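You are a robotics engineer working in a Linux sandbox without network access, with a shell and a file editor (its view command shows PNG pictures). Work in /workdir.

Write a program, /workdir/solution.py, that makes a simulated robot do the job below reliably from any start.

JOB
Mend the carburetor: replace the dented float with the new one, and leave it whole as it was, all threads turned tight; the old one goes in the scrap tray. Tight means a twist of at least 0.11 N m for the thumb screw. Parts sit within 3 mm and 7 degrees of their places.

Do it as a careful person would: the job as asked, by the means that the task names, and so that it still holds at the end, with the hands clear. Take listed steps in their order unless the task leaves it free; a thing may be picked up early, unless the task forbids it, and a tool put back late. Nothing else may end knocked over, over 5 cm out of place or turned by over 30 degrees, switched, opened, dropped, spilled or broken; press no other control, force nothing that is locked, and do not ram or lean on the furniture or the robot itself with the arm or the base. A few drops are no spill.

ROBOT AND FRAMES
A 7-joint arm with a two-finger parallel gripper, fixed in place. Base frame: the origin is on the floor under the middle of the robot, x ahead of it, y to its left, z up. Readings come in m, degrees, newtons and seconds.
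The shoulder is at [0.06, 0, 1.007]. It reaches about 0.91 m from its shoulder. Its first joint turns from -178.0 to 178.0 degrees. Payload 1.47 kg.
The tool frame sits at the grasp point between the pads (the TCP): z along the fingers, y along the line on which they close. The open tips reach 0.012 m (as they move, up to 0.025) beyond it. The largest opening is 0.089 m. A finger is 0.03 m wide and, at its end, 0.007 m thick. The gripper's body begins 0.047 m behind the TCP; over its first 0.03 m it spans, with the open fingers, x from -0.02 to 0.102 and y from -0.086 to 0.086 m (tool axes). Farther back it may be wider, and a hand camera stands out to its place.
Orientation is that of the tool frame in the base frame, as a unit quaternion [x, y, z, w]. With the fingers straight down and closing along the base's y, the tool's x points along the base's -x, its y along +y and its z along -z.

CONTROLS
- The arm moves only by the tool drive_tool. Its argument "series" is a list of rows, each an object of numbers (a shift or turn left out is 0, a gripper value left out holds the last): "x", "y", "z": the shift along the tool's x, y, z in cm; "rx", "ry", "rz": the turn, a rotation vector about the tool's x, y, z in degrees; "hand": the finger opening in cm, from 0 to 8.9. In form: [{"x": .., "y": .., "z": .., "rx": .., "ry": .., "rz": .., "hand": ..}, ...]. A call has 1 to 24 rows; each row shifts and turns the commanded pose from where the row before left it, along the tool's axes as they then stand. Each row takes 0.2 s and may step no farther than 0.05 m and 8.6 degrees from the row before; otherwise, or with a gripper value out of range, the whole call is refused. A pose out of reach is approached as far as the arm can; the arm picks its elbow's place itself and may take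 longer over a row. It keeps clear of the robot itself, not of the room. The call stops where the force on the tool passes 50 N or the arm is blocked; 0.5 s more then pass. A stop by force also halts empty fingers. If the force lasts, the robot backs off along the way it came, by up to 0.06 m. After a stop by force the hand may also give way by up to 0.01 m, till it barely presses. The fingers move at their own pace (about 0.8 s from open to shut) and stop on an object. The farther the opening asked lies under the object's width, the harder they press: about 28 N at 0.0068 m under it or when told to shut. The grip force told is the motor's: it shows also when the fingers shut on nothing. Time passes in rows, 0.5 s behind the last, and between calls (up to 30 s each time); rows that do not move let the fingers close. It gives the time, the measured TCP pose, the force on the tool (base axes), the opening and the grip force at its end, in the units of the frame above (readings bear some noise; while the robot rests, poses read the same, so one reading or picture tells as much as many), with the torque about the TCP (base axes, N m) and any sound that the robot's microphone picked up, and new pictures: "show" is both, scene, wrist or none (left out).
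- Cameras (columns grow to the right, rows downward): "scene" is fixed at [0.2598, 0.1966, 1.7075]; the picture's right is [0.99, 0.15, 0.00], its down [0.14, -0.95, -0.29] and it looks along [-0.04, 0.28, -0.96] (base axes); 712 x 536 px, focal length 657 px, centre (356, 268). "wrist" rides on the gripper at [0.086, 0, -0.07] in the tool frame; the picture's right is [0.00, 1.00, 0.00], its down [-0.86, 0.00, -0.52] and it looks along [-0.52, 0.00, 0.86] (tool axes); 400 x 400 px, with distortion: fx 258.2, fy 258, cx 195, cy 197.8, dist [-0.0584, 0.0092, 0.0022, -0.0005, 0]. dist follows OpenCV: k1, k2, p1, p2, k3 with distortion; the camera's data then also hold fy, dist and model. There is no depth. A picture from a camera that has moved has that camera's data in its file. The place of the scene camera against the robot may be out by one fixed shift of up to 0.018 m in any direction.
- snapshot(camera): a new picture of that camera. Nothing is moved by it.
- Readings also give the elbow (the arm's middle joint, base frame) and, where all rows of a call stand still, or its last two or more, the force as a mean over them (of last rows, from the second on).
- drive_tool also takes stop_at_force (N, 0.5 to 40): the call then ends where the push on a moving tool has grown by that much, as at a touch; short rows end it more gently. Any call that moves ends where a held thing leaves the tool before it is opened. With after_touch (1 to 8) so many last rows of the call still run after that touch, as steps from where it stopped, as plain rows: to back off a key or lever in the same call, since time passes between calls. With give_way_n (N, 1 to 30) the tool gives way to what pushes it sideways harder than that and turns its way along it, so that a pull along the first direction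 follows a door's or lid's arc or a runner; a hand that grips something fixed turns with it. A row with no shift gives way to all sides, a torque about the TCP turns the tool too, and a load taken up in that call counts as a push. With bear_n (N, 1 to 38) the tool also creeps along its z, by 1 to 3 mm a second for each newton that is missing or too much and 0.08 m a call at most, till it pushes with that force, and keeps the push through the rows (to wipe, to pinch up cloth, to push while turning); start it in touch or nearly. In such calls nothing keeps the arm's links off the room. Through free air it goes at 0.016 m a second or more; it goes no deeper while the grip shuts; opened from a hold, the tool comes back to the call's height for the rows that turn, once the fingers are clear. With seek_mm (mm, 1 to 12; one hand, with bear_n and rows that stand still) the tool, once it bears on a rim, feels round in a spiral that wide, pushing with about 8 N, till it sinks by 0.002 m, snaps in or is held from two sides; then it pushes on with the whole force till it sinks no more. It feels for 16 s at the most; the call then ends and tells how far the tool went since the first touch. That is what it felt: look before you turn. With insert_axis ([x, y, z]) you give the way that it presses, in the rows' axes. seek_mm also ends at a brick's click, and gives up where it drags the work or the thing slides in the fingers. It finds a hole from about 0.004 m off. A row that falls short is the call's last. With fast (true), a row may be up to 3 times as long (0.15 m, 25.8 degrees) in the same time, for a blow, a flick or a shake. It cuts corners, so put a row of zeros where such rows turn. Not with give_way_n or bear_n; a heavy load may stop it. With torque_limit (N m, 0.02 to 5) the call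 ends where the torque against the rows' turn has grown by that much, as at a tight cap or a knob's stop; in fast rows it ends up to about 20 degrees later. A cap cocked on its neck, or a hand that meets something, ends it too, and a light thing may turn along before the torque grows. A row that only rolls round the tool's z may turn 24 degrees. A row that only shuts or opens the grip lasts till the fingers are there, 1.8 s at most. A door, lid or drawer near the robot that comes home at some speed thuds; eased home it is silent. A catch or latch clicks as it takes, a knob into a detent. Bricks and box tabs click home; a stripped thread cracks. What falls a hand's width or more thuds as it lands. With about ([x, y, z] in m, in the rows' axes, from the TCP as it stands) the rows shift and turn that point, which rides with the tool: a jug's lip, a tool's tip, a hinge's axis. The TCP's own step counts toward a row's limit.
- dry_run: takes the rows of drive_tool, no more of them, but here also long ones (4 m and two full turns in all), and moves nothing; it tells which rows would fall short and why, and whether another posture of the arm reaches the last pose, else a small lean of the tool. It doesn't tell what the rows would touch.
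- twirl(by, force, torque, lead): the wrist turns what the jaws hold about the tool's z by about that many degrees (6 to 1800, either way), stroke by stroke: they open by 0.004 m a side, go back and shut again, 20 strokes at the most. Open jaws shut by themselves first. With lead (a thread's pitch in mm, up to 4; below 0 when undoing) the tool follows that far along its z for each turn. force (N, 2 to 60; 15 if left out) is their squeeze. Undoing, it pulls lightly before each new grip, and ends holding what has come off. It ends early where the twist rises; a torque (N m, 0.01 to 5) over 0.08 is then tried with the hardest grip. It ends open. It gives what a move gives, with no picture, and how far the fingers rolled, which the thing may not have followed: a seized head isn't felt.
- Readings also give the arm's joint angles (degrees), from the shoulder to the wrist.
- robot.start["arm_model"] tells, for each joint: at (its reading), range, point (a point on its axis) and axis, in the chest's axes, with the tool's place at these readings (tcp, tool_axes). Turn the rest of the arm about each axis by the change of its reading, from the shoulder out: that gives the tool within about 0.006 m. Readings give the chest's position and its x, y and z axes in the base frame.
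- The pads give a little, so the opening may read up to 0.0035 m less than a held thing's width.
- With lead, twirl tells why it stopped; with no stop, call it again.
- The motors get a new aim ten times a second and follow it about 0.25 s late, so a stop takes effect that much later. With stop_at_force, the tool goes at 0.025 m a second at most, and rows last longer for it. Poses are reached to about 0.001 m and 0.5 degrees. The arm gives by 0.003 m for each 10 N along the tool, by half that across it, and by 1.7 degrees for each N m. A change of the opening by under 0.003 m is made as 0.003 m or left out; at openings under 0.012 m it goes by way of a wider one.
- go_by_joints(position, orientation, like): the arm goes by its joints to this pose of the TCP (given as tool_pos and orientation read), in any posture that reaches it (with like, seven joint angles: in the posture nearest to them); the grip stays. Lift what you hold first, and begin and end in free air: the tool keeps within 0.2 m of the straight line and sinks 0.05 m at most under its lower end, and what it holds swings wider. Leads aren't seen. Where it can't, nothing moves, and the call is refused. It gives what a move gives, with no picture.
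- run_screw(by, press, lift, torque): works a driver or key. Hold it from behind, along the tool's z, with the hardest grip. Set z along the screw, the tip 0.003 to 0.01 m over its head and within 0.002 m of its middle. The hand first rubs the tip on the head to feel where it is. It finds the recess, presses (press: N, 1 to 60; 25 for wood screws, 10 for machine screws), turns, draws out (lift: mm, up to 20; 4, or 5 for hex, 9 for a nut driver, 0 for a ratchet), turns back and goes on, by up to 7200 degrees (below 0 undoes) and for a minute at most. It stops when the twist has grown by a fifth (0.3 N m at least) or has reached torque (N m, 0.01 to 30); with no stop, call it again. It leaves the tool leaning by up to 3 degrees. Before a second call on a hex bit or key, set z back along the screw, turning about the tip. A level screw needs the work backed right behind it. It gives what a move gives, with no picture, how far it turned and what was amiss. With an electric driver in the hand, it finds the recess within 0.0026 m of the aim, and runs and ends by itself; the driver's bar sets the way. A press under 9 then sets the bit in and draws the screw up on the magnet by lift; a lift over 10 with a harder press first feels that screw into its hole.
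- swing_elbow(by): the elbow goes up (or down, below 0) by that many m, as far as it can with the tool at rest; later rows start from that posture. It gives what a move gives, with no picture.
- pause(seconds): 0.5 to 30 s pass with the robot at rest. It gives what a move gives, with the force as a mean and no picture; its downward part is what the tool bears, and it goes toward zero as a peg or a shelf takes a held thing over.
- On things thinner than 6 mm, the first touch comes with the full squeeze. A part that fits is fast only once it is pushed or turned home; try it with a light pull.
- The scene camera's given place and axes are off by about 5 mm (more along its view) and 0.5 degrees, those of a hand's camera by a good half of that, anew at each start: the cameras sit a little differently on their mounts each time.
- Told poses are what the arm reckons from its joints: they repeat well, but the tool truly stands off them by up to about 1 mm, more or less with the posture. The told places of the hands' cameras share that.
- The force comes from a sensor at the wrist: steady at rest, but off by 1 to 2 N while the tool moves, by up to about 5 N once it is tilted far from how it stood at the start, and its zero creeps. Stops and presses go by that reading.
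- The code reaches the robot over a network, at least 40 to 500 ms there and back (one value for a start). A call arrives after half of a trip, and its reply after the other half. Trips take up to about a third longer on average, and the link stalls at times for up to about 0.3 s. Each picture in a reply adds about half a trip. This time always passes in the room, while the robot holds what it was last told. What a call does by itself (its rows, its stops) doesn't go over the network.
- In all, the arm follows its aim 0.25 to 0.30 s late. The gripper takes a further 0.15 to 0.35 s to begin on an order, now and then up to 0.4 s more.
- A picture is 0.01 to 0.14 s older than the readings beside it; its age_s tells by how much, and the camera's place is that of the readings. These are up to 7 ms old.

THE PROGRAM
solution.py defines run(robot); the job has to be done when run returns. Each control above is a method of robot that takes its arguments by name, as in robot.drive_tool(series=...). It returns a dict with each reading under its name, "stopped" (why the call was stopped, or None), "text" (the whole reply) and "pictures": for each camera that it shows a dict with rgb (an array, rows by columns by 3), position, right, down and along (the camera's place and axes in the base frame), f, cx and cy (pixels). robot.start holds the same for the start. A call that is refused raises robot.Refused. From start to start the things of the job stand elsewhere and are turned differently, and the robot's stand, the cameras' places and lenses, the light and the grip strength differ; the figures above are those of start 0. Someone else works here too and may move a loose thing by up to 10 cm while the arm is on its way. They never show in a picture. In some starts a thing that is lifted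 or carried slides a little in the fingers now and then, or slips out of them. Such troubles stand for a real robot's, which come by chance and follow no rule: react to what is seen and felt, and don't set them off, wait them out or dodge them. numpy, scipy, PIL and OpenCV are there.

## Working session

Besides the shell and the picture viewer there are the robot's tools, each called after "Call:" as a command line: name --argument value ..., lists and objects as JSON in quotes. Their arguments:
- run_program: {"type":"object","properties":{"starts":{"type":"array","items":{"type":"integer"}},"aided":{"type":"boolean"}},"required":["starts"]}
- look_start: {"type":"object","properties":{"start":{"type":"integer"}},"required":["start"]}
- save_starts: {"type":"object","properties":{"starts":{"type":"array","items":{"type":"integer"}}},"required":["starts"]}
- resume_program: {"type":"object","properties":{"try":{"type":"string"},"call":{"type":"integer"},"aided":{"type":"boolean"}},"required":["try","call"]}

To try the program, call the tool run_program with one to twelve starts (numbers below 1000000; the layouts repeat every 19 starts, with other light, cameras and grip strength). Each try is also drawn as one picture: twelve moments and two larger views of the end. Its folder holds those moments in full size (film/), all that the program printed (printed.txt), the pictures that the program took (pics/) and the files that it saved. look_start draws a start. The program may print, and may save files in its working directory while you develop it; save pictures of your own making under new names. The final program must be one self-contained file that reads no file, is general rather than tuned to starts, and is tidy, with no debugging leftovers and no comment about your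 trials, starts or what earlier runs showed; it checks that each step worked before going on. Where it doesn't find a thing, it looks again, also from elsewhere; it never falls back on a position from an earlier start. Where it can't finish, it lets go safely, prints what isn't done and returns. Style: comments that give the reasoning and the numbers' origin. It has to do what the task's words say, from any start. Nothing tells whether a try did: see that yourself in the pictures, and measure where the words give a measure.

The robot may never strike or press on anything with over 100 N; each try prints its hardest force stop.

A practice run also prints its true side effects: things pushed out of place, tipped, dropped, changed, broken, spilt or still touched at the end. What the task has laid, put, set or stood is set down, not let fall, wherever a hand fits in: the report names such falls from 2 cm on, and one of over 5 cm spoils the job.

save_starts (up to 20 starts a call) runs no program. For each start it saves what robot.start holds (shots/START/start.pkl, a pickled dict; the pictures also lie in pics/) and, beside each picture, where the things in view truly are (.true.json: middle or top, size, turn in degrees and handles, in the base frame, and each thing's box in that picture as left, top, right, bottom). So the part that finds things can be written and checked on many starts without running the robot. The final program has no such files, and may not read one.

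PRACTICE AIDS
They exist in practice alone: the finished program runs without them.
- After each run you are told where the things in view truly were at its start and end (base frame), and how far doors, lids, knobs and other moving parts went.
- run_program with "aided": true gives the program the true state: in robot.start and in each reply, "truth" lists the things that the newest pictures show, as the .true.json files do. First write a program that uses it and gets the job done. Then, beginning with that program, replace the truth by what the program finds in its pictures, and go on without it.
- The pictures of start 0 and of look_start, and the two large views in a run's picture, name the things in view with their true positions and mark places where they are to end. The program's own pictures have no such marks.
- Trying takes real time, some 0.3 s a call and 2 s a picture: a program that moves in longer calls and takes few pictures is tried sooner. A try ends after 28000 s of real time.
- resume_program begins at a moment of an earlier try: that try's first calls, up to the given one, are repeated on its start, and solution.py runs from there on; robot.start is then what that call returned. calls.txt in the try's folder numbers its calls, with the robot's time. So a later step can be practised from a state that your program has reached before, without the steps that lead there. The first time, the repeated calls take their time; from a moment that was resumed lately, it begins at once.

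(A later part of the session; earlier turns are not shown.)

```bash
cd /workdir && sed -n 330,640p src/70_handling.py; cat src/80_job.py
```

```text
        seats = [Seat(self.block, pose(*np.array(hole) * MM, SCREW_PARKED_Z + short), 14 * MM - short)
                 for hole in BLOCK_HOLES]
        return max(seats, key=lambda seat: apart(self.block.pose @ seat.offset, other.pose)[0])


class Handler(Planner):
    """Moves things from where they are to where they should be."""

    def __init__(self, arm):
        super().__init__(arm)
        # The grip on the held thing, and its pose in the tool frame before any sliding.
        self.grip, self.as_taken = None, None

    def pick(self, thing, grip, hold):
        arm, around = self.arm, grip.tool @ pose(y=hold.aside)
        thing.pose = hold.pose
        self.set_fingers(hold.opening)
        self.travel(self.above(thing.pose @ around))
        self.confirm(thing, arm.look())
        goal = thing.pose @ around
        arm.feel(at_height(goal, arm.aim[2, 3]))
        if arm.feel(goal, force=5):
            # A touch just short of the goal is what the thing lies on.
            if arm.tool[2, 3] > goal[2, 3] + 2.5 * MM:
                thing.known = False
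                raise Missed(f"the hand met something beside the {thing.shape.name}")
            arm.feel(shifted(arm.aim, 0.5 * MM * UP), force=14)
        self.confirm(thing, arm.look())
        goal = at_height(thing.pose @ around, arm.aim[2, 3])
        if apart(arm.tool, goal)[0] > 1 * MM:
            arm.feel(goal, force=5)

        arm.shut()
        if not grip.width - 4 * MM < arm.opening < grip.width + 2.5 * MM:
            thing.known = False
            arm.open(hold.opening)
            raise Missed(f"the fingers did not close on the {thing.shape.name}")
        if self.threaded(thing):
            # Twirling also brings the tool's axis onto the screw's.
            self.unscrew(thing)
            thing.pose = arm.tool @ inverse(grip.tool)
        # The pads square the part up and centre it between them; its place along them stays as it was seen.
        self.held, self.grip, arm.held_width = thing, grip, grip.width
        self.in_hand = inverse(grip.tool)
        self.in_hand[[0, 2], 3] = (inverse(arm.tool) @ thing.pose)[[0, 2], 3]
        self.as_taken = self.in_hand
        # A part that catches on something pulls; the air horn alone weighs 4.4 N.
        taken_at = arm.aim
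        if arm.feel(self.above(arm.aim, 0.008), force=14):
            arm.feel(taken_at, force=14)
            thing.known = False
            self.let_go(hold.opening)
            raise Missed(f"the {thing.shape.name} is caught")

    def push_out(self, thing):
        """Pushes a thing that cannot be gripped where it lies."""
        arm, stroke = self.arm, None if self.threaded(thing) else self.stroke(thing)
        if stroke is None:
            raise OutOfReach(f"there is no way to take the {thing.shape.name}")
        self.set_fingers(0.0)
        with suppress(OutOfReach):
            self.travel(self.above(stroke[0]))
            if not arm.feel(stroke[0], force=5) and not arm.feel(stroke[1], force=8):
                return
        self.unreachable.append(stroke[0])

    def regard(self, view):
        """Measures whether the held thing has slid or turned in the fingers."""
        thing, tool = self.held, self.arm.tool
        taken, blockers = tool @ self.as_taken, self.blockers(thing)
        level = unit(np.cross(UP, tool[:3, 1]))
        axes = np.column_stack([level, tool[:3, 1], np.cross(level, tool[:3, 1])])
        slid, turned = [max((fit(thing.shape, shifted(taken, down * axes[:, 2]), [view], PINCHED * only, axes,
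                                 blockers=blockers) for down in (0, 5 * MM, 10 * MM)), key=lambda f: f.support)
                        for only in ((1, 1, 1, 1, 0.01, 1), 1)]
        # One picture leaves a part's place unsure by 2 mm, by more along the sight line, and its turn by 3 degrees.
        found = turned if turned.support > max(slid.support + 0.15, 0.7) and apart(turned.pose, taken)[1] > 4 else slid
        if found.support > 0.4:
            length, angle = apart(found.pose, taken)
            across = np.linalg.norm(np.cross((found.pose - taken)[:3, 3], unit(taken[:3, 3] - view.eye)))
            changed = length > 2.2 * MM and across > 1.3 * MM or angle > 4
            self.in_hand = inverse(tool) @ found.pose if changed else self.as_taken.copy()
            self.in_hand[1, 3] = self.as_taken[1, 3]

    def carry(self, goal):
        """Travels with the held thing, keeping low: should it slip, it neither bounces far nor falls into something."""
        for bend in self.low_way(self.arm.aim, goal):
            with suppress(OutOfReach):
                self.travel(self.above(bend))
        self.travel(goal)

    def put(self, goal):
        """Sets the held thing down at the goal and lets go. Raises Trouble, still holding it, if that fails."""
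        arm, thing = self.arm, self.held
        self.bench.furnish(self.others())
        # The planned grip had room. If a millimetre's difference seems to take that away, touch will tell.
        targets, width = goal.targets(self, thing), self.grip.width
        hold = self.best_hold(targets, inverse(self.in_hand), width) or self.best_hold(targets, self.grip.tool, width)
        if hold is None:
            raise Cramped(f"there is no room to put the {thing.shape.name} down")
        target = hold.pose
        try:
            self.carry(self.above(shifted(target @ inverse(self.in_hand), (goal.entry + 0.02) * UP)))
        except OutOfReach:
            self.unreachable.append(target @ inverse(self.in_hand))
            raise
        target = self.take_aim(target, goal)
        if arm.feel(shifted(target @ inverse(self.in_hand), (goal.entry + 6 * MM) * UP), force=5):
            self.distrust(goal, target)
            raise Stuck(f"the {thing.shape.name} met something on its way down")
        for aside in SEARCH if isinstance(goal, Seat) else SEARCH[:1]:
            target = self.take_aim(target, goal)
            if self.lower(shifted(target, self.bench.frame[:3, :2] @ aside), goal):
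                break
        else:
            self.distrust(goal, target)
            raise Stuck(f"the {thing.shape.name} does not go down into its place")
        thing.pose = target
        if goal.slack is not None:
            # Feeling for the seat may have pushed it along its slack.
            along = target[:3, :3] @ goal.slack
            off = along @ (target - self.pose_of(thing))[:3, 3]
            if abs(off) > 1 * MM:
                arm.feel(shifted(arm.aim, off * along + 0.5 * MM * UP), force=8)
        if isinstance(goal, Thread):
            # A screw that has slid or turned in the fingers is gripped anew where it stands.
            true_grip = frame(target[:3, :3], np.r_[self.pose_of(thing)[:2, 3], target[2, 3]]) @ inverse(self.as_taken)
            length, angle = apart(arm.tool, true_grip)
            if length > 3 * MM or angle > 4:
                self.held = None
                arm.open(hold.opening)
                arm.feel(true_grip)
            self.screw_in(thing)
        self.let_go(hold.opening)

    def take_aim(self, target, goal):
        """Looks at the held thing and at a loose holder, which may have shifted; returns the target as it now lies."""
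        view = self.arm.look()
        self.regard(view)
        if goal.holder not in (self.block, self.tray):
            return target
        before = goal.holder.pose
        self.confirm(goal.holder, view)
        return goal.holder.pose @ inverse(before) @ target

    def distrust(self, goal, target):
        """After a failure to put something there, a place on the bench is given up, a loose holder measured anew."""
        if goal.holder is None:
            self.bench.shun(target[:3, 3], 0.04)
        elif goal.holder is not self.body:
            goal.holder.known = False

    def lower(self, target, goal):
        """Lowers the held thing until it rests; returns whether it got down to the target, else lifts it again."""
        arm = self.arm

        def gap():
            return self.pose_of(self.held)[2, 3] - target[2, 3]

        tool = target @ inverse(self.in_hand)
        arm.feel(at_height(tool, max(arm.aim[2, 3], tool[2, 3] + goal.entry + 3 * MM)), force=8)
        at_rest, deepest = arm.force, tool[2, 3] - 4 * MM
        # The second push is firmer, since a light one also ends at a mere graze.
        for force in (3, 6, 3, 3):
            arm.feel(at_height(arm.aim, deepest), force=force, creep=0.03)
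            push = (arm.force - at_rest) * (1, 1, 0)
            if gap() < goal.play:
                break
            # A slope pushes it towards the middle of its seat.
            if np.linalg.norm(push) > 1.0:
                arm.feel(shifted(arm.aim, 0.7 * MM * unit(push)), force=8)
            elif force > 3:
                break
        if gap() > goal.play:
            self.regard(arm.look())
        if gap() > goal.play and isinstance(goal, Seat):
            arm.seek(3 * MM)
        if gap() < goal.play:
            return True
        arm.feel(shifted(arm.aim, (goal.entry + 3 * MM - min(gap(), goal.entry)) * UP), force=12)
        return False

    def let_go(self, opening):
        self.held = None
        self.arm.open(opening)
        self.back_off()

    def back_off(self):
        """Rises straight up until the hand is clear of everything."""
        clear = self.above(self.arm.aim, 0.008)
        if apart(clear, self.arm.aim)[0] > 1 * MM:
            self.arm.feel(clear, force=14)

    def check(self, thing, goal):
        """Looks at a thing from three sides; returns whether it is at the goal."""
        point = thing.middle()
        distance = 0.16 + np.ptp(thing.shape.points, axis=0).max() / 2
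        first = np.copysign(65, self.arm.twist(self.arm.aim))
        # Slanting views tell heights best, but a float lies deep in the bowl or the tray.
        tilt = 12 if thing in (self.old_float, self.new_float) else 0
        views = [self.look_at(point, twist, tilt + (0 if twist else 10), distance) for twist in (first, 0, -first)]
        if goal.holder in (self.block, self.tray):
            self.refit(goal.holder, views)
        found = self.refine(thing, thing.pose, views, [thing.pose])
        thing.known = merit(found) > self.FOUND
        if thing.known:
            thing.pose = found.pose
        return thing.known and goal.holds(self, thing)

    def find_again(self, thing):
        """Locates a thing, and what stood or stands close by it: that may have been moved with it, or knocked."""
        nearby = [] if thing.pose is None else self.neighbours(thing)
        self.locate(thing)
        for other in dict.fromkeys(nearby + self.neighbours(thing)):
            with suppress(Lost):
                self.locate(other)

    def bring(self, thing, goal):
        """Gets a thing to a goal and sees it there, starting over from wherever it is after any mishap."""
        move, place_to, troubles, failures, doubts = None, goal, [], 0, 0
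        self.unreachable = []
        for _ in range(20):
            try:
                self.recover()
                for holder in {goal.holder, place_to.holder} & {self.block, self.tray}:
                    if not holder.known:
                        self.locate(holder)
                if self.held is None:
                    # The mishap may have come only after the thing was set down.
                    if thing.known and goal.holds(self, thing) and self.check(thing, goal):
                        return
                    if not thing.known:
                        self.find_again(thing)
                        if goal.holds(self, thing):
                            return
                    move = self.plan(thing, goal)
                    if move is None:
                        # A second look may show a way to grip it; only then is it pushed.
                        thing.known, doubts = False, doubts + 1
                        if doubts > 1:
                            self.push_out(thing)
                        continue
                    place_to, failures = move.goal, 0
                    self.pick(move.thing, move.grip, move.start)
                moved = self.held
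                self.put(place_to)
                if moved is not thing:
                    self.locate(moved)
                elif place_to is not goal:
                    thing.known = False
                elif self.check(thing, goal):
                    return
            except Trouble as trouble:
                troubles.append(str(trouble))
                if isinstance(trouble, Lost) or troubles.count(troubles[-1]) > 3:
                    raise
                if isinstance(trouble, Missed) and troubles.count(troubles[-1]) > 1:
                    self.unreachable.append(move.start.pose @ move.grip.tool)
                # Twice stuck in one grip, the part may not sit in the fingers as believed: it is taken up afresh.
                failures += isinstance(trouble, (Stuck, OutOfReach))
                if isinstance(trouble, Cramped) or failures == 2:
                    place_to = self.free_hole(thing) if isinstance(place_to, Thread) else Anywhere()
                    failures = 0
        raise Trouble(f"the {thing.shape.name} could not be brought to its place")

    def recover(self):
        """Brings the hand and what is known of the held thing into a state from which to start over."""
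        if self.held and not self.arm.held_width:
            # It is first looked for on whatever lies straight below.
            thing, T = self.held, self.pose_of(self.held)
            self.bench.furnish(self.others())
            thing.pose = shifted(T, -max(self.bench.clearance(T[None, :3, 3]) - 0.01, 0.0) * UP)
            thing.known, self.held = False, None
        self.back_off()

    def strokes(self, turns, **options):
        """One spell of twirling. Returns the turns made and why it stopped early, if it did."""
        arm, height = self.arm, self.arm.tool[2, 3]
        made, why = arm.twirl(turns, SCREW_PITCH, **options)
        if not why:
            # Near the last joint's end the hand creeps up the screw, so it is put back in height and turned back.
            back = pose(yaw=np.copysign(60, arm.reply["joint angles"][6]))[:3, :3] @ arm.tool[:3, :3]
            arm.move(at_height(frame(back, arm.tool[:3, 3]), height - made * SCREW_PITCH))
        return made, why

    def unscrew(self, screw):
        """Turns the gripped screw out. It comes free after 6.5 turns; a spell manages two or three."""
        screw.tight, turns = False, 0.0
        while turns > -10:
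            made, why = self.strokes(-5)
            if "come off" in why:
                return
            turns += min(made, -1)
        screw.known = False
        raise Trouble("the thumb screw does not come out")

    def screw_in(self, screw):
        """Turns the held screw in until it is tight. After 8.5 turns the fingertips would near the air horn."""
        self.held, left = None, 8.5
        while left > 0.2 and not screw.tight:
            made, why = self.strokes(min(left, 5), torque=TIGHT)
            screw.tight = "rose to the torque asked" in why
            screw.pose = shifted(screw.pose, -made * SCREW_PITCH * UP)
            left -= max(made, 0.5)
# --------------------------------------------------------------------------
# The job
# --------------------------------------------------------------------------

class Repair(Handler):
    def steps(self):
        """The order of the leaflet, each step with the words that tell that it is still to do."""
        horn_seat = Seat(self.body, np.eye(4), 7 * MM)
        baffle_seat = Seat(self.body, BAFFLE_HOME, 6 * MM)
        float_seat = Seat(self.body, FLOAT_HOME, 9 * MM, slack=X)
        threads = [Thread(self.body, hole) for hole in SCREW_HOLES]
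        return [("find the carburetor", self.survey),
                ("take out the first screw", lambda: self.park_screw(self.screws[0])),
                ("take out the second screw", lambda: self.park_screw(self.screws[1])),
                ("lift off the air horn", lambda: self.bring(self.horn, Parking())),
                ("lift out the baffle", lambda: self.take_out(self.baffle, baffle_seat, Parking())),
                ("put the dented float in the tray", lambda: self.take_out(self.old_float, float_seat, Bin(self.tray))),
                ("fit the new float", lambda: self.bring(self.new_float, float_seat)),
                ("put the baffle back", lambda: self.bring(self.baffle, baffle_seat)),
                ("put the air horn back", lambda: self.bring(self.horn, horn_seat)),
                ("tighten the first screw", lambda: self.bring(self.screws[0], threads[0])),
                ("tighten the second screw", lambda: self.bring(self.screws[1], threads[1])),
                ("see that the dented float is still in the tray", self.look_into_tray)]

    def park_screw(self, screw):
        if not self.block.known:
            self.locate(self.block)
        self.bring(screw, self.free_hole(screw))

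    def take_out(self, thing, seat, goal):
        """Moves a part that has just been laid bare; the open body is measured in the same views."""
        views = [self.look_at(self.body.pose[:3, 3], twist, 15, 0.2) for twist in (-70, 0, 70)]
        self.refit(self.body, views, LEVEL)
        thing.pose = self.body.pose @ seat.offset
        self.refit(thing, views)
        self.bring(thing, goal)

    def look_into_tray(self):
        if not self.check(self.old_float, Bin(self.tray)):
            self.bring(self.old_float, Bin(self.tray))

    def attempt(self, step):
        """Does a step, and once more from the beginning if it has failed."""
        try:
            step()
        except Trouble:
            if self.bench:
                self.recover()
            step()

    def withdraw(self):
        """Sets down whatever is still held, and takes the hand well clear."""
        for _ in range(3):
            try:
                if self.bench:
                    self.recover()
                    if self.held:
                        self.put(Anywhere())
                    self.travel(self.resting())
                return
            except (Trouble, self.arm.robot.Refused) as trouble:
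                print(f"While withdrawing: {trouble}.")


def run(robot):
    repair = Repair(Arm(robot))
    steps = repair.steps()
    try:
        while steps:
            repair.attempt(steps[0][1])
            steps.pop(0)
    except (Trouble, robot.Refused) as trouble:
        print(f"Stopped: {trouble}. Not done: {'; '.join(name for name, _ in steps)}.")
    repair.withdraw()
```

```bash
cd /workdir && cat src/50_room.py; sed -n 1,140p src/60_finding.py
```

```text
# --------------------------------------------------------------------------
# Room for the hand
# --------------------------------------------------------------------------

class Thing:
    """A shape, the pose in which it was last seen, and whether it is believed to be there still."""

    def __init__(self, shape, T=None):
        self.shape, self.pose, self.known = shape, T, T is not None
        self.tight, self.missed_at = False, np.full(3, np.inf)

    def solids(self):
        return [Solid(place(self.pose, solid.points), solid.cue) for solid in self.shape.solids]

    def middle(self):
        points = place(self.pose, self.shape.points)
        return (points.min(axis=0) + points.max(axis=0)) / 2


def surface(corners, spacing):
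    """Points on the faces of a box."""
    low, high = corners.min(axis=0), corners.max(axis=0)
    grid = np.array(np.meshgrid(*[np.linspace(a, b, int((b - a) / spacing) + 2) for a, b in zip(low, high)]))
    points = grid.reshape(3, -1).T
    return points[(np.isclose(points, low) | np.isclose(points, high)).any(axis=1)]


@lru_cache(maxsize=None)
def hand_points(millimetres, fingers_only=False):
    """Points on the hand at an opening. Its body, whose sizes are less well known, is taken 3 mm larger."""
    fingers, links, body = hand_boxes(millimetres * MM)
    upper = links + [corners + 3 * MM * np.sign(corners - corners.mean(axis=0)) for corners in body]
    return np.vstack([surface(corners, 3.5 * MM) for corners in fingers]
                     + [surface(corners, 8 * MM) for corners in upper if not fingers_only])


@lru_cache(maxsize=None)
def part_points(shape):
    return np.vstack([surface(solid.points, 4 * MM) if len(solid.points) == 8 else np.vstack(
        [(solid.points - solid.points.mean(axis=0)) * (share, share, 1) + solid.points.mean(axis=0)
         for share in (1.0, 0.8, 0.6, 0.4, 0.2)]) for solid in shape.solids])


# A grip is the tool's pose in the part's frame, the part's width there, and how much it is disliked.
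Grip = namedtuple("Grip", "tool width cost")


@lru_cache(maxsize=None)
def grips(shape, askew):
    """All ways to pinch a shape, 15 degrees apart, in which the fingers meet it with their pads alone.

    In grips that are askew the closing fingers first turn the part, so it is not known exactly how they hold it."""
    found = []
    for (middle, line, width, dislike), sign, angle in itertools.product(shape.pinches, (1, -1), range(0, 360, 15)):
        closing = sign * line
        along = turn_matrix(np.radians(angle) * closing) @ np.roll(line, 1)
        square = frame(np.column_stack([np.cross(closing, along), closing, along]), np.array(middle) * MM)
        fingers = np.vstack([hand_points(int(width) + gap, True) for gap in (8 if askew else 3, 12)])
        # The tips reach `depth` mm past the pinch's middle, which lies `aside` mm off the pads' middle.
        ways = [(0, skew) for skew in (-15, 15, -30, 30)] if askew else [(aside, 0) for aside in (0, -4, 4, -8, 8)]
        for depth, (aside, skew) in itertools.product((8, 5, 3), ways):
            tool = square @ pose(-aside * MM, 0, depth * MM - fingertip_reach(width * MM), yaw=skew)
            points = place(tool, fingers)
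            if min(solid.distance(points).min() for solid in shape.solids) > 0.5 * MM:
                found.append(Grip(tool, width * MM, dislike + 0.7 * (8 - depth) ** 2 + 2.5 * abs(aside) + abs(skew)))
    return found


class Bench:
    """A map of the bench around the carburetor, in the carburetor's frame: what is bare, and how high things stand."""

    # The work area reaches SIDE to either side. On the left the bench ends at a wall, which has the bench's colour.
    HALF, CELL, SIDE, WALL = 0.5, 1 * MM, 0.335, -0.405
    # What the carburetor has below its top face: base plate, flange, throttle lever, fuel inlet with nut, four bolts.
    FITTINGS = [box(-85, 85, -50, 88, -115, -107), box(-62, 62, -6, 68, -80, -64), box(-76, -59, 10, 52, -75, -24),
                box(17, 24, -87, -59, -26, -18), box(11, 30, -67, -59, -31, -12),
                *(cylinder(7.5, -107, -103, x, y) for x in (-74, 74) for y in (-40, 78))]
    # The body in convex pieces that leave the bowl and its notches open; they hide things from the camera.
    BULK = [box(-59, 59, -59, 59, -45, -31.5), box(-59, 59, 1, 59, -45, -1), box(-59, 59, -59, -52.7, -45, -1),
            box(-59, -41, -59, 59, -45, -7), box(41, 59, -59, 59, -45, -7), box(-45, 45, 10, 50, -115, -45),
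            FITTINGS[1]]

    def __init__(self, carburetor, views):
        self.frame, self.z = carburetor, carburetor[2, 3] + BENCH_Z
        self.local = inverse(carburetor)
        self.bulk = [Solid(place(carburetor, corners)) for corners in self.BULK]
        size = int(2 * self.HALF / self.CELL)

        # The bench's colour on a 4 mm grid: the median over the views that show each place.
        steps = (np.arange(size // 4) * 4 + 2) * self.CELL - self.HALF
        x, y = np.meshgrid(steps, steps)
        ground = place(carburetor, np.dstack([x, y, np.full_like(x, BENCH_Z)]))
        colours = []
        for view in views:
            hidden = ~view.shows(ground.reshape(-1, 3), self.bulk).reshape(x.shape)
            colours.append(np.ma.array(view.read(cv2.blur(view.channels, (3, 3)), view.project(ground)),
                                       mask=np.dstack([hidden] * 3)))
        colour = np.ma.median(np.ma.array(colours), axis=0)
        r, g, b = np.moveaxis(colour.filled(0.0), 2, 0)

        # The floor is only a little less red than the bench, so the front edge is found as a long straight step
        # in redness: over 0.04 there, under 0.02 along the grain.
        redness = np.ma.log((colour[..., 0] + 0.1) / (colour[..., 1] + 0.1))[:, np.abs(steps) < 0.25]
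        step = np.ma.median(redness[3:] - redness[:-3], axis=1).filled(1.0)
        self.front = steps[1:-2][(step > 0.032) & (steps[1:-2] < -0.1)].max(initial=-self.HALF)
        bare = (tint(r, g, b) < 0.3) & (g > 0.2) & (y > self.front + 0.005)
        bare = cv2.morphologyEx(bare.astype(np.uint8), cv2.MORPH_CLOSE, np.ones((3, 3)))
        self.bare = cv2.resize(bare, (size, size), interpolation=cv2.INTER_NEAREST)

        self.fixed = np.full((size, size), self.z, np.float32)
        # A large white patch behind the carburetor is the leaflet on its stand, 0.27 m tall. It leans away, rising
        # less than 2 mm for each mm behind its foot.
        paper = ((b > 1.35 * r) & (g > 0.9) & (y > 0.1)).astype(np.uint8)
        for contour in cv2.findContours(paper, cv2.RETR_EXTERNAL, cv2.CHAIN_APPROX_SIMPLE)[0]:
            if cv2.contourArea(contour) * (4 * self.CELL) ** 2 > 0.003:
                self.stamp(self.fixed, at_height_all(ground[contour[:, 0, 1], contour[:, 0, 0]], self.z + 0.27), 10)
        np.minimum(self.fixed, self.z + 2 * self.CELL * np.cumsum(self.fixed > self.z + 0.1, axis=0), out=self.fixed)
        # Whatever stands beyond the work area's sides is taken to be as tall as the ignition leads there.
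        across = np.arange(size) * self.CELL - self.HALF
        self.fixed[(self.bare == 0) & (np.abs(across) > self.SIDE)] = self.z + 0.23
        self.fixed[:, across < self.WALL] = self.z + 2.0
        for corners in self.FITTINGS + [box(-59.2, 59.2, -59.2, 59.2, -12, -0.2)]:
            self.stamp(self.fixed, place(carburetor, corners), 2)
        for dowel in BODY.solids[1:]:
            self.stamp(self.fixed, place(carburetor, dowel.points), 1)
        # The bowl, less 1 mm all round; its floor is 30.5 mm down.
        cv2.fillPoly(self.fixed, [self.cells(place(carburetor, box(-38.4, 38.4, -50.4, -1, 0, 0)[[0, 2, 6, 4]]))],
                     float(carburetor[2, 3] - 30.5 * MM))
        self.furnish([])

    def cells(self, points):
        cells = np.round((place(self.local, points)[:, :2] + self.HALF) / self.CELL)
        return np.clip(cells, 0, 2 * self.HALF / self.CELL - 1).astype(np.int32)

    def stamp(self, heights, points, margin):
        """Raises the map to the points' top over their outline, widened by `margin` cells."""
        hull = cv2.convexHull(self.cells(points))
        low, high = np.maximum(hull.min(axis=(0, 1)) - margin, 0), hull.max(axis=(0, 1)) + margin + 1
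        patch = heights[low[1]:high[1], low[0]:high[0]]
        mask = np.zeros(patch.shape, np.uint8)
        cv2.fillConvexPoly(mask, hull - low, 1)
        cv2.polylines(mask, [hull - low], True, 1, 2 * margin)
        np.maximum(patch, points[:, 2].max(), out=patch, where=mask > 0)

    def furnish(self, things):
        self.heights = self.fixed.copy()
        for thing in things:
            if thing.shape is TRAY:
                rim = place(thing.pose, outline(63, 48, 9, 28))
                self.stamp(self.heights, at_height_all(rim, self.z + TRAY_FLOOR), 0)
                for ends in zip(rim, np.roll(rim, 1, axis=0)):
                    self.stamp(self.heights, np.array(ends), 5)
            else:
                for solid in thing.shape.solids:
                    self.stamp(self.heights, place(thing.pose, solid.points), 2)
        # Fast moves have no fine force stop. They keep 10 mm from all sides, since the arm cuts corners, and stay
        # over the tallest loose thing (37 mm) everywhere, since somebody may have moved it.
        self.padded = np.maximum(cv2.dilate(self.heights, np.ones((21, 21))), self.z + 37 * MM)

    def clearance(self, points, fast=False):
        """How far the points could be lowered before one meets something; below 0 they are in something."""
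        column, row = self.cells(points).T
        return (points[:, 2] - (self.padded if fast else self.heights)[row, column]).min()

    def has_room(self, tool, millimetres):
        """Whether the hand, opened that far, stands 1.5 mm clear. The bench alone is much quicker to test."""
        points = hand_points(millimetres)
        return ((points @ tool[2, :3]).min() + tool[2, 3] > self.z + 1.5 * MM
                and self.clearance(place(tool, points)) > 1.5 * MM)

    def covers(self, point):
        """Whether a point lies over the part of the bench that things can have got to."""
        x, y, _ = place(self.local, point)
        return abs(x) < self.SIDE + 0.05 and self.front - 0.02 < y < 0.35

    def ways_out(self, point, level):
        """Shifts that take a thing resting at a level farther into the open, each with the room that it gains."""
        tall = (self.heights > level + 8 * MM).astype(np.uint8)
        room = (cv2.distanceTransform(1 - tall, cv2.DIST_L2, 5) - cv2.distanceTransform(tall, cv2.DIST_L2, 5)) * MM
        # It stays 8 mm from any drop, and 60 mm from the bench's edge.
        floor, lengths, ways = cv2.erode(self.heights, np.ones((21, 21))), np.arange(0, 0.12, 0.005), []
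        for heading in range(0, 360, 15):
            shifts = lengths[:, None] * pose(yaw=heading)[:3, 0]
            column, row = self.cells(point + shifts).T
            gains = np.minimum(room[row, column], 0.06) - room[row[0], column[0]]
            safe = (floor[row, column] > level - 0.025) & (place(self.local, point + shifts)[:, 1] > self.front + 0.06)
            worth = (gains - 0.2 * lengths) * np.cumprod((gains > -3 * MM) & safe | (lengths < 0.01))
            if worth.max() > 3 * MM:
                ways.append((shifts[worth.argmax()], worth.max()))
        return ways

    def shun(self, point, radius):
        cv2.circle(self.bare, self.cells(point[None])[0].tolist(), int(radius / self.CELL), 0, -1)

    def free_spots(self, half_size, count=6):
        """Bare places for a thing, best first: with room for the hand around it, but not far from the carburetor."""
        free = (self.bare > 0) & (self.heights < self.z + 1 * MM)
        room = cv2.distanceTransform(np.pad(free, 1).astype(np.uint8), cv2.DIST_C, 3)[1:-1:5, 1:-1:5] * self.CELL
        x, y = np.meshgrid(*[np.arange(len(room)) * 5 * self.CELL - self.HALF] * 2)
        # Up to 45 mm of room all round is worth having: an open finger needs that much. The arm's links pass
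        # over what lies behind the carburetor, and the leaflet stands there, so the front is preferred.
        cost = np.hypot(x, y) + 0.3 * np.maximum(y, 0) - 4 * np.minimum(room - half_size, 0.045)
        cost[(room < half_size + 6 * MM) | (np.abs(x) > self.SIDE - half_size - 0.02)] = np.inf
        spots = []
        while len(spots) < count and np.isfinite(cost.min()):
            at = np.unravel_index(cost.argmin(), cost.shape)
            spots.append(place(self.frame, (x[at], y[at], BENCH_Z)))
            cost[np.hypot(x - x[at], y - y[at]) < 0.05] = np.inf
        return spots
# --------------------------------------------------------------------------
# Finding things
# --------------------------------------------------------------------------

def spot_carburetor(view):
    """The carburetor's rough pose from its two red screws, or None.

    Their heads are 100 mm apart, which gives the distance. That puts the small ones drawn on the leaflet far
    below any bench."""
    fits, (_, areas, middles) = [], view.red_patches
    for pair in map(list, itertools.permutations(range(1, len(areas)), 2)):
        rays = view.on_level(middles[pair], view.eye[2] - 1.0) - view.eye
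        heads = view.eye + rays * 0.1 / np.linalg.norm(rays[0] - rays[1])
        discs = areas[pair] * view.pixel_size(heads.mean(axis=0)) ** 2 / (np.pi * 0.01 ** 2)
        if 0.6 < heads[0, 2] < 1.1 and 0.5 < discs.min() and discs.max() < 2.2:
            T = pose(*heads.mean(axis=0), yaw=bearing(heads[0] - heads[1])) @ pose(0, 40 * MM, -22 * MM)
            fits.append(fit(HORN, T, [view], np.array([0.01, 0.01, 0.01, 1e-4, 1e-4, 0.1]), reaches=(4, 3, 2.5)))
    best = max(fits, key=merit, default=None)
    return best.pose if best and merit(best) > 0.45 else None


def merit(found):
    """A fit's support, discounted where less than half of the thing is in sight or its colour is missing or spills."""
    return found.support * min(2 * found.seen, 1.0) * min(4 * found.colour, 1.0) * max(1 - 4 * found.spill, 0.1)


class Workplace:
    """What is known of the bench and of the things on it, and the looks that keep this up to date."""

    # Below this merit a fit is taken to have missed its thing; true fits reach 0.6 to 1, false ones 0.2 to 0.4.
    FOUND = 0.5

    def __init__(self, arm):
        self.arm, self.bench = arm, None
        self.body, self.horn, self.block, self.tray = Thing(BODY), Thing(HORN), Thing(BLOCK), Thing(TRAY)
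        self.baffle, self.old_float, self.new_float = Thing(BAFFLE), Thing(OLD_FLOAT), Thing(NEW_FLOAT)
        self.screws = [Thing(SCREW), Thing(SCREW)]
        self.things = [self.horn, self.block, self.tray, self.baffle, self.old_float, self.new_float] + self.screws
        # The thing in the fingers, and its pose in the tool frame.
        self.held, self.in_hand = None, None

    def find_carburetor(self):
        """Brings the hand over the carburetor and returns its rough pose."""
        arm, pictures = self.arm, self.arm.robot.start["pictures"]
        scene = arm.view_of(pictures["scene"], "scene")
        seen = [spot_carburetor(view) for view in (scene, arm.view_of(pictures["wrist"]))]
        points = [T[:3, 3] for T in seen if T is not None]
        # Failing that, the hand looks where the fixed camera looks, and to either side of it.
        watched = scene.on_level([scene.centre], arm.shoulder[2] - 0.2)[0]
        points += [place(pose(*arm.shoulder, yaw=arm.azimuth(watched) + turn), (0.42, 0, -0.17))
                   for turn in (0, -25, 25, -50)]
        arm.move(at_height(arm.aim, max(arm.aim[2, 3], points[0][2] + 0.3)), opening=WIDE_OPEN)
        for _ in range(len(points)):
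            point = points.pop(0)
            arm.unfold(looking_at(point, arm.azimuth(point), 20, 0.4))
            T = spot_carburetor(arm.look())
            if T is not None:
                return T
            # The arm may have been in the fixed camera's way before.
            T = spot_carburetor(arm.look("scene"))
            if T is not None and np.linalg.norm(T[:3, 3] - point) > 0.05:
                points.insert(0, T[:3, 3])
        raise Trouble("the carburetor was not found")

    def survey(self):
        """Looks at the carburetor from all sides: that calibrates the hand camera, places the parts, maps the bench."""
        arm = self.arm
        rough = self.find_carburetor()
        middle, shots = place(rough, (0, 0, 15 * MM)), []
        # Twist, tilt and distance. The hand stays 50 mm over the throat and short of the leaflet.
        for twist, tilt, distance in [(0, 25, 0.35), (0, 0, 0.23), (70, 0, 0.2), (70, 25, 0.25), (135, 10, 0.21),
                                      (0, 25, 0.23), (-70, 25, 0.2), (-70, 0, 0.25), (-135, 10, 0.21)]:
            arm.move(looking_at(middle, arm.azimuth(middle) + twist, tilt, distance))
            shots.append((arm.picture(), "wrist", arm.tool))
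        arm.wood["wrist"] = bench_colour([shot[0] for shot in shots])
        arm.correction = calibrate([arm.view_of(*shot) for shot in shots])
        views = [arm.view_of(*shot) for shot in shots]

        heads = [Solid(place(rough, cylinder(10, 6, 24, *hole))) for hole in SCREW_HOLES]
        found = fit(HORN, rough, views[1:], LEVEL, reaches=(12, 8, 6, 4, 3, 2.5), blockers=heads)
        if merit(found) < self.FOUND:
            raise Trouble("the carburetor does not look as it should")
        self.body.pose = self.horn.pose = found.pose
        self.body.known = self.horn.known = True
        self.bench = Bench(found.pose, views)
        for screw, hole in zip(self.screws, SCREW_HOLES):
            screw.pose = found.pose @ pose(*np.array(hole) * MM, SCREW_TIGHT_Z)
            screw.known = True
        # These only need rough places for now; each is looked at closely when its turn comes.
        for thing in (self.tray, self.block, self.new_float):
            fits = self.search(thing, views[0], self.bench.z, thing.shape.ups[:1])
            if fits and merit(fits[0]) > 0.35:
                thing.pose = fits[0].pose

    def others(self, *apart_from):
        return [t for t in self.things if t.pose is not None and t is not self.held and t not in apart_from]

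    def neighbours(self, thing):
        """The things on the bench that stand nearer to a thing than an open finger is thick, nearest first."""
        points = place(thing.pose, part_points(thing.shape))
        gaps = [(min(solid.distance(points).min() for solid in other.solids()), other) for other in self.others(thing)
                if other.shape.bottom(other.pose) < self.bench.z + 2 * MM]
        return [other for gap, other in sorted(gaps, key=lambda pair: pair[0]) if gap < 25 * MM]

    def blockers(self, thing):
        """What can hide a thing. The tray is too low and open for that."""
        solids = [solid for other in self.others(thing, self.tray) if other.known for solid in other.solids()]
        if self.held not in (None, thing):
            solids += Thing(self.held.shape, self.arm.tool @ self.in_hand).solids()
        return solids + ([] if thing is self.body else self.bench.bulk)

    def clearance(self, tool, opening=None):
        """How far the hand, with what it holds, could sink from a pose and still be free to move fast."""
        points = hand_points(int(round((self.arm.opening if opening is None else opening) / (4 * MM))) * 4)
        if self.held:
            points = np.vstack([points, place(self.in_hand, part_points(self.held.shape))])
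        return self.bench.clearance(place(tool, points), fast=True)

    def above(self, tool, margin=0.015):
        """The pose, raised as far as it takes to be clear of everything."""
        self.bench.furnish(self.others())
        return shifted(tool, max(margin - self.clearance(tool), 0.0) * UP)

    def finger_room(self, opening):
        """The least clearance that the hand has while its fingers swing to an opening."""
        self.bench.furnish(self.others())
        return min(self.clearance(self.arm.aim, width) for width in np.linspace(self.arm.opening, opening, 5))

    def set_fingers(self, opening):
        """Sets the empty fingers, after rising as far as it takes for them to catch on nothing."""
        room = self.finger_room(opening)
        if room < 5 * MM:
            self.arm.feel(shifted(self.arm.aim, (0.008 - room) * UP), force=14)
        self.arm.open(opening)

    def resting(self):
        """A pose high over the carburetor, far from the wall and the leaflet."""
        point = place(self.bench.frame, (0, -0.02, 0.2))
        return hand_down(point, self.arm.azimuth(point))
```

```bash
cd /workdir && sed -n 140,360p src/60_finding.py; tail -12 runs/042_start103/printed.txt | cut -c1-260; ls runs/042_start103 | head -30
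```

```text
    def route(self, goal):
        """The legs of a way through free air: straight where that is clear, else up, across and down."""
        arm = self.arm
        self.bench.furnish(self.others())

        def lack(start, end):
            return 0.012 - min(self.clearance(T) for T in arm.path(start, end, 0.012))

        if lack(arm.aim, goal) < 2 * MM:
            return [goal]
        level = max(arm.aim[2, 3], goal[2, 3])
        level += max(lack(at_height(arm.aim, level), at_height(goal, level)), 0.0)
        return [at_height(arm.aim, level), at_height(goal, level), goal]

    def go(self, legs):
        for leg in legs:
            length, angle = apart(self.arm.aim, leg)
            if length > 1 * MM or angle > 1:
                self.arm.move(leg, step=0.025 if self.held else 0.04)

    def unwind(self):
        """Restores the plain posture if need be. That may swing the hand 0.2 m aside, so it is done in the open."""
        arm, rest = self.arm, self.resting()
        for goal in (frame(arm.aim[:3, :3], rest[:3, 3]), rest):
            if arm.wound_up():
                with suppress(OutOfReach):
                    self.go(self.route(goal))
                with suppress(OutOfReach):
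                    if apart(arm.aim, rest)[0] < 0.06:
                        arm.unfold(rest)

    def travel(self, goal):
        """Goes to a pose in free air. With a thing in the fingers the arm is unwound only if it has to be."""
        if not self.held or not self.arm.reaches(self.route(goal)):
            self.unwind()
        legs = self.route(goal)
        if not self.arm.reaches(legs):
            raise OutOfReach("the arm cannot get there")
        self.go(legs)

    def look_at(self, point, twist=0, tilt=25, distance=0.2):
        """A view of a point, from as near that side and distance as there is room and the arm reaches."""
        self.bench.furnish(self.others())
        side = np.copysign(1, twist)
        # Twist, tilt, and how far the whole view leans back towards the robot, which serves for far points.
        for twist, tilt, back in [(twist, tilt, 0), (twist, 0, 0), (twist + 40 * side, 0, 0), (50 * side, -15, 0),
                                  (twist, tilt, 20), (twist, tilt, 35)]:
            pivot = pose(*point, yaw=self.arm.azimuth(point), pitch=-back)
            for farther in np.arange(0, 0.25, 0.02):
                tool = pivot @ looking_at(np.zeros(3), twist, 0 if self.held else tilt, distance + farther)
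                if self.clearance(tool) > 0.015:
                    break
            with suppress(OutOfReach):
                self.travel(self.above(tool))
                # Wide open, the fingers hide the least.
                if not self.held and self.finger_room(WIDE_OPEN) > 0.012:
                    self.arm.open(WIDE_OPEN)
                return self.arm.look()
        raise OutOfReach("the arm cannot bring the camera there")

    def refit(self, thing, views, freedom=LYING):
        """Updates a thing's pose from views of the place where it should be; returns whether it is there."""
        found = fit(thing.shape, thing.pose, views, freedom, blockers=self.blockers(thing))
        thing.known = merit(found) > self.FOUND
        if thing.known:
            thing.pose = found.pose
        return thing.known

    def confirm(self, thing, view):
        """Makes sure from one close view that nobody has moved a thing.

        This view shares the arm's error in this posture, but is surer of nothing else than the earlier views from
        several sides were; so the pose is moved halfway."""
        found = fit(thing.shape, thing.pose, [view], reaches=(5, 4, 3, 2.5), blockers=self.blockers(thing))
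        if merit(found) < 0.3 or apart(found.pose, thing.pose)[0] > 4 * MM:
            # If it was missed in this very place before, and then found there, it is only hard to see from here.
            if np.linalg.norm(thing.pose[:3, 3] - thing.missed_at) > 3 * MM:
                thing.known, thing.missed_at = False, thing.pose[:3, 3]
                raise Trouble(f"the {thing.shape.name} is not where it was")
        elif merit(found) > 0.6:
            halfway = between(thing.pose, found.pose, 0.5)
            thing.pose = frame(thing.pose[:3, :3], halfway[:3, 3]) if thing.shape is SCREW else halfway

    def screw_places(self):
        """The poses in which a screw stands in a hole: tight, on its thread's start, or in the block."""
        holes = [(self.body, hole, z) for hole in SCREW_HOLES for z in (SCREW_TIGHT_Z, SCREW_START_Z)]
        holes += [(self.block, hole, SCREW_PARKED_Z) for hole in BLOCK_HOLES if self.block.pose is not None]
        return [holder.pose @ pose(*np.array(hole) * MM, z) for holder, hole, z in holes]

    def search(self, thing, view, level, ups, count=3):
        """Fits of a thing anywhere in a view, best first, but for those that are some other thing's picture."""
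        shape, blockers = thing.shape, self.blockers(thing)
        # The screws look like each other, and pieces of the air horn and the tray like a brass float.
        alike = (HORN, TRAY) if thing is self.new_float else (shape,)
        taken = [solid for other in self.others(thing) if other.known and other.shape in alike
                 for solid in other.solids()]

        def mistaken(T):
            sight = view.eye + 2 * (T[None, :3, 3] - view.eye)
            return any(solid.hides(view.eye, sight, 1 * MM)[0] for solid in taken)

        starts = [T for up in ups for T in candidates(shape, view, level, up, count, blockers)]
        starts += ([] if thing.pose is None else [thing.pose]) + (self.screw_places() if shape is SCREW else [])
        fits = [fit(shape, T, [view], reaches=(6, 4, 2.5), blockers=blockers) for T in starts if not mistaken(T)]
        return sorted((found for found in fits if not mistaken(found.pose)), key=merit, reverse=True)

    def recognise(self, thing, point, views):
        """The best fit of a thing near a point, whichever way up and at whatever height it lies."""
        shape, blockers, eye = thing.shape, self.blockers(thing), views[0].eye
        fits = []
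        for up in list(shape.ups) + ([Z] if shape is SCREW else []):
            level = point[2] - np.ptp(place(turned_up(up), shape.points)[:, 2]) / 2
            for rough in self.search(thing, views[0], max(level, self.bench.z), [up], 2)[:3]:
                # One view gives the sight line to it; the others tell how far along that line it is.
                ray = rough.pose[:3, 3] - eye
                lifts = self.bench.z + np.arange(0, 0.15, 0.006) - shape.bottom(rough.pose)
                tries = [shifted(rough.pose, ray * lift / ray[2]) for lift in lifts]
                for T in (rough.pose, tries[0], max(tries, key=lambda T: colour_seen(shape, T, views))):
                    fits.append(fit(shape, T, views, LEVEL, blockers=blockers))
        # Upside down and a little raised, a float looks much the same; so resting on the bench counts for a fit.
        best = max((found for found in fits if merit(found) > 0.15), default=None,
                   key=lambda found: merit(found) + 0.1 * (abs(shape.bottom(found.pose) - self.bench.z) < 2 * MM))
        return self.refine(thing, best.pose, views) if best else NO_FIT

    def refine(self, thing, T, views, expected=()):
        """Fits a thing as resting flat where it should or could; as raised or leaning if the views clearly say so."""
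        shape, blockers = thing.shape, self.blockers(thing)
        if not shape.pinches:
            return fit(shape, shape.stood(T, self.bench.z), views, blockers=blockers)
        free = fit(shape, T, views, LEVEL, blockers=blockers)

        def near(poses):
            gaps = [(S - free.pose)[:3, 3] for S in poses]
            return [S for S, gap in zip(poses, gaps) if np.hypot(*gap[:2]) < 5 * MM and abs(gap[2]) < 10 * MM]

        holes = near(self.screw_places()) if shape is SCREW and lean(T) < 20 else []
        rests = holes or near([*expected, shape.stood(free.pose, self.bench.z)])
        best = max([NO_FIT] + [fit(shape, S, views, blockers=blockers) for S in rests], key=merit)
        best = free if merit(free) > merit(best) + 0.1 else best
        # A hole holds a screw upright, and too little of it shows there to measure a lean.
        if holes and merit(best) > self.FOUND:
            return best
        starts = [free.pose] + (self.leanings(shape, free.pose, views, blockers) if merit(best) < 0.8 else [])
        leaning = max((fit(shape, S, views, LOOSE, blockers=blockers) for S in starts), key=merit)
        return leaning if merit(leaning) > max(merit(free), merit(best)) + 0.1 else best

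    @staticmethod
    def leanings(shape, T, views, blockers):
        """First guesses at how a thing leans. A screw may point any way; its red tells which are worth a fit."""
        if shape is SCREW:
            poses = [pose(*T[:3, 3], yaw=yaw, pitch=pitch) for pitch in (30, 60, 90, 120) for yaw in range(0, 360, 20)]
            return sorted(poses, key=lambda S: red_spill(S, views, blockers))[:8]
        return [frame(turn_matrix(np.radians(tip) * axis) @ T[:3, :3], T[:3, 3])
                for tip in (20, -20, 40, -40) for axis in pose(yaw=bearing(T[:3, 0]))[:3, :2].T]

    def hints(self, thing):
        """Points at which a thing may be: where it was last, then what views of the whole bench suggest."""
        if thing.pose is not None:
            yield thing.middle()
        last = self.bench.frame[:3, 3] if thing.pose is None else thing.pose[:3, 3]
        looks = [(last, 0, 28)] + [(place(self.bench.frame, (x, y, 0)), twist, tilt) for x, y, twist, tilt in [
            (0, -0.04, 0, 28), (0.17, -0.05, 0, 28), (-0.17, -0.05, 0, 28), (0, 0.1, 0, 10), (0.1, 0, 110, 0),
            (-0.1, 0, -110, 0), (0.27, 0.08, 0, 28), (-0.27, 0.08, 0, 28)]]
        # A part that has been dropped can also lie in the bowl or on top of the carburetor.
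        levels = [self.bench.z] + [self.bench.frame[2, 3] + z for z in (-0.01, 0.012) if thing.shape.pinches]
        for point, twist, tilt in looks:
            try:
                view = self.look_at(np.r_[point[:2], self.bench.z], twist, tilt, 0.38)
            except OutOfReach:
                continue
            fits = [found for level in levels for found in self.search(thing, view, level, thing.shape.ups[:2])]
            offered = []
            for found in sorted(fits, key=merit, reverse=True):
                pixel = view.project(found.pose[:3, 3])
                new = all(np.linalg.norm(pixel - p) > 15 for p in offered)
                if merit(found) > 0.35 and new and len(offered) < 2 and self.bench.covers(found.pose[:3, 3]):
                    offered.append(pixel)
                    yield Thing(thing.shape, found.pose).middle()

    def open_sides(self, thing, point, distance):
        """Twists and tilts for looks at a point: from above and from the sides, the unobstructed ones first."""
        blockers = self.blockers(thing)

        def hidden(side):
            eye = place(looking_at(point, self.arm.azimuth(point) + side[0], side[1], distance), CAMERA_AT)
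            return any(solid.hides(eye, point[None], 8 * MM)[0] for solid in blockers)

        return sorted([(0, 25), (75, 5), (-75, 5), (0, 0), (130, 5), (-130, 5), (40, 0), (-40, 0)], key=hidden)

    def inspect(self, thing, point):
        """Looks for a thing near a point, and from three sides if there is a sign of it; returns the best fit."""
        distance = 0.19 + np.ptp(thing.shape.points, axis=0).max() / 2
        first = self.open_sides(thing, point, distance)[0]
        views = [self.look_at(point, *first, distance)]
        glimpse = self.search(thing, views[0], max(point[2] - 0.01, self.bench.z), thing.shape.ups[:2], 2)
        if not glimpse or merit(glimpse[0]) < 0.3:
            return NO_FIT
        point = Thing(thing.shape, glimpse[0].pose).middle()
        for side in self.open_sides(thing, point, distance):
            with suppress(OutOfReach):
                views += [self.look_at(point, *side, distance)] if side != first and len(views) < 3 else []
        return self.recognise(thing, point, views) if len(views) > 1 else NO_FIT

    def locate(self, thing):
        """Finds out where a thing is and how it lies, looking farther afield until it is found."""
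        thing.known, best = False, NO_FIT
        for point in self.hints(thing):
            with suppress(OutOfReach):
                best = max(best, self.inspect(thing, point), key=merit)
            # Straight rims match other edges by chance, so more is asked of them before the search ends early.
            if merit(best) > (0.75 if thing.shape.rims else self.FOUND):
                break
        if merit(best) < self.FOUND:
            raise Lost(f"the {thing.shape.name} was not found")
        thing.pose, thing.known = best.pose, True
Stopped: the baffle could not be brought to its place. Not done: put the baffle back.
While withdrawing: the arm cannot get there.
While withdrawing: the arm cannot get there.
While withdrawing: the arm cannot get there.
calls.txt
film
film.png
log.txt
pics
printed.txt
shots.pkl
solution.py
state7.pkl
```

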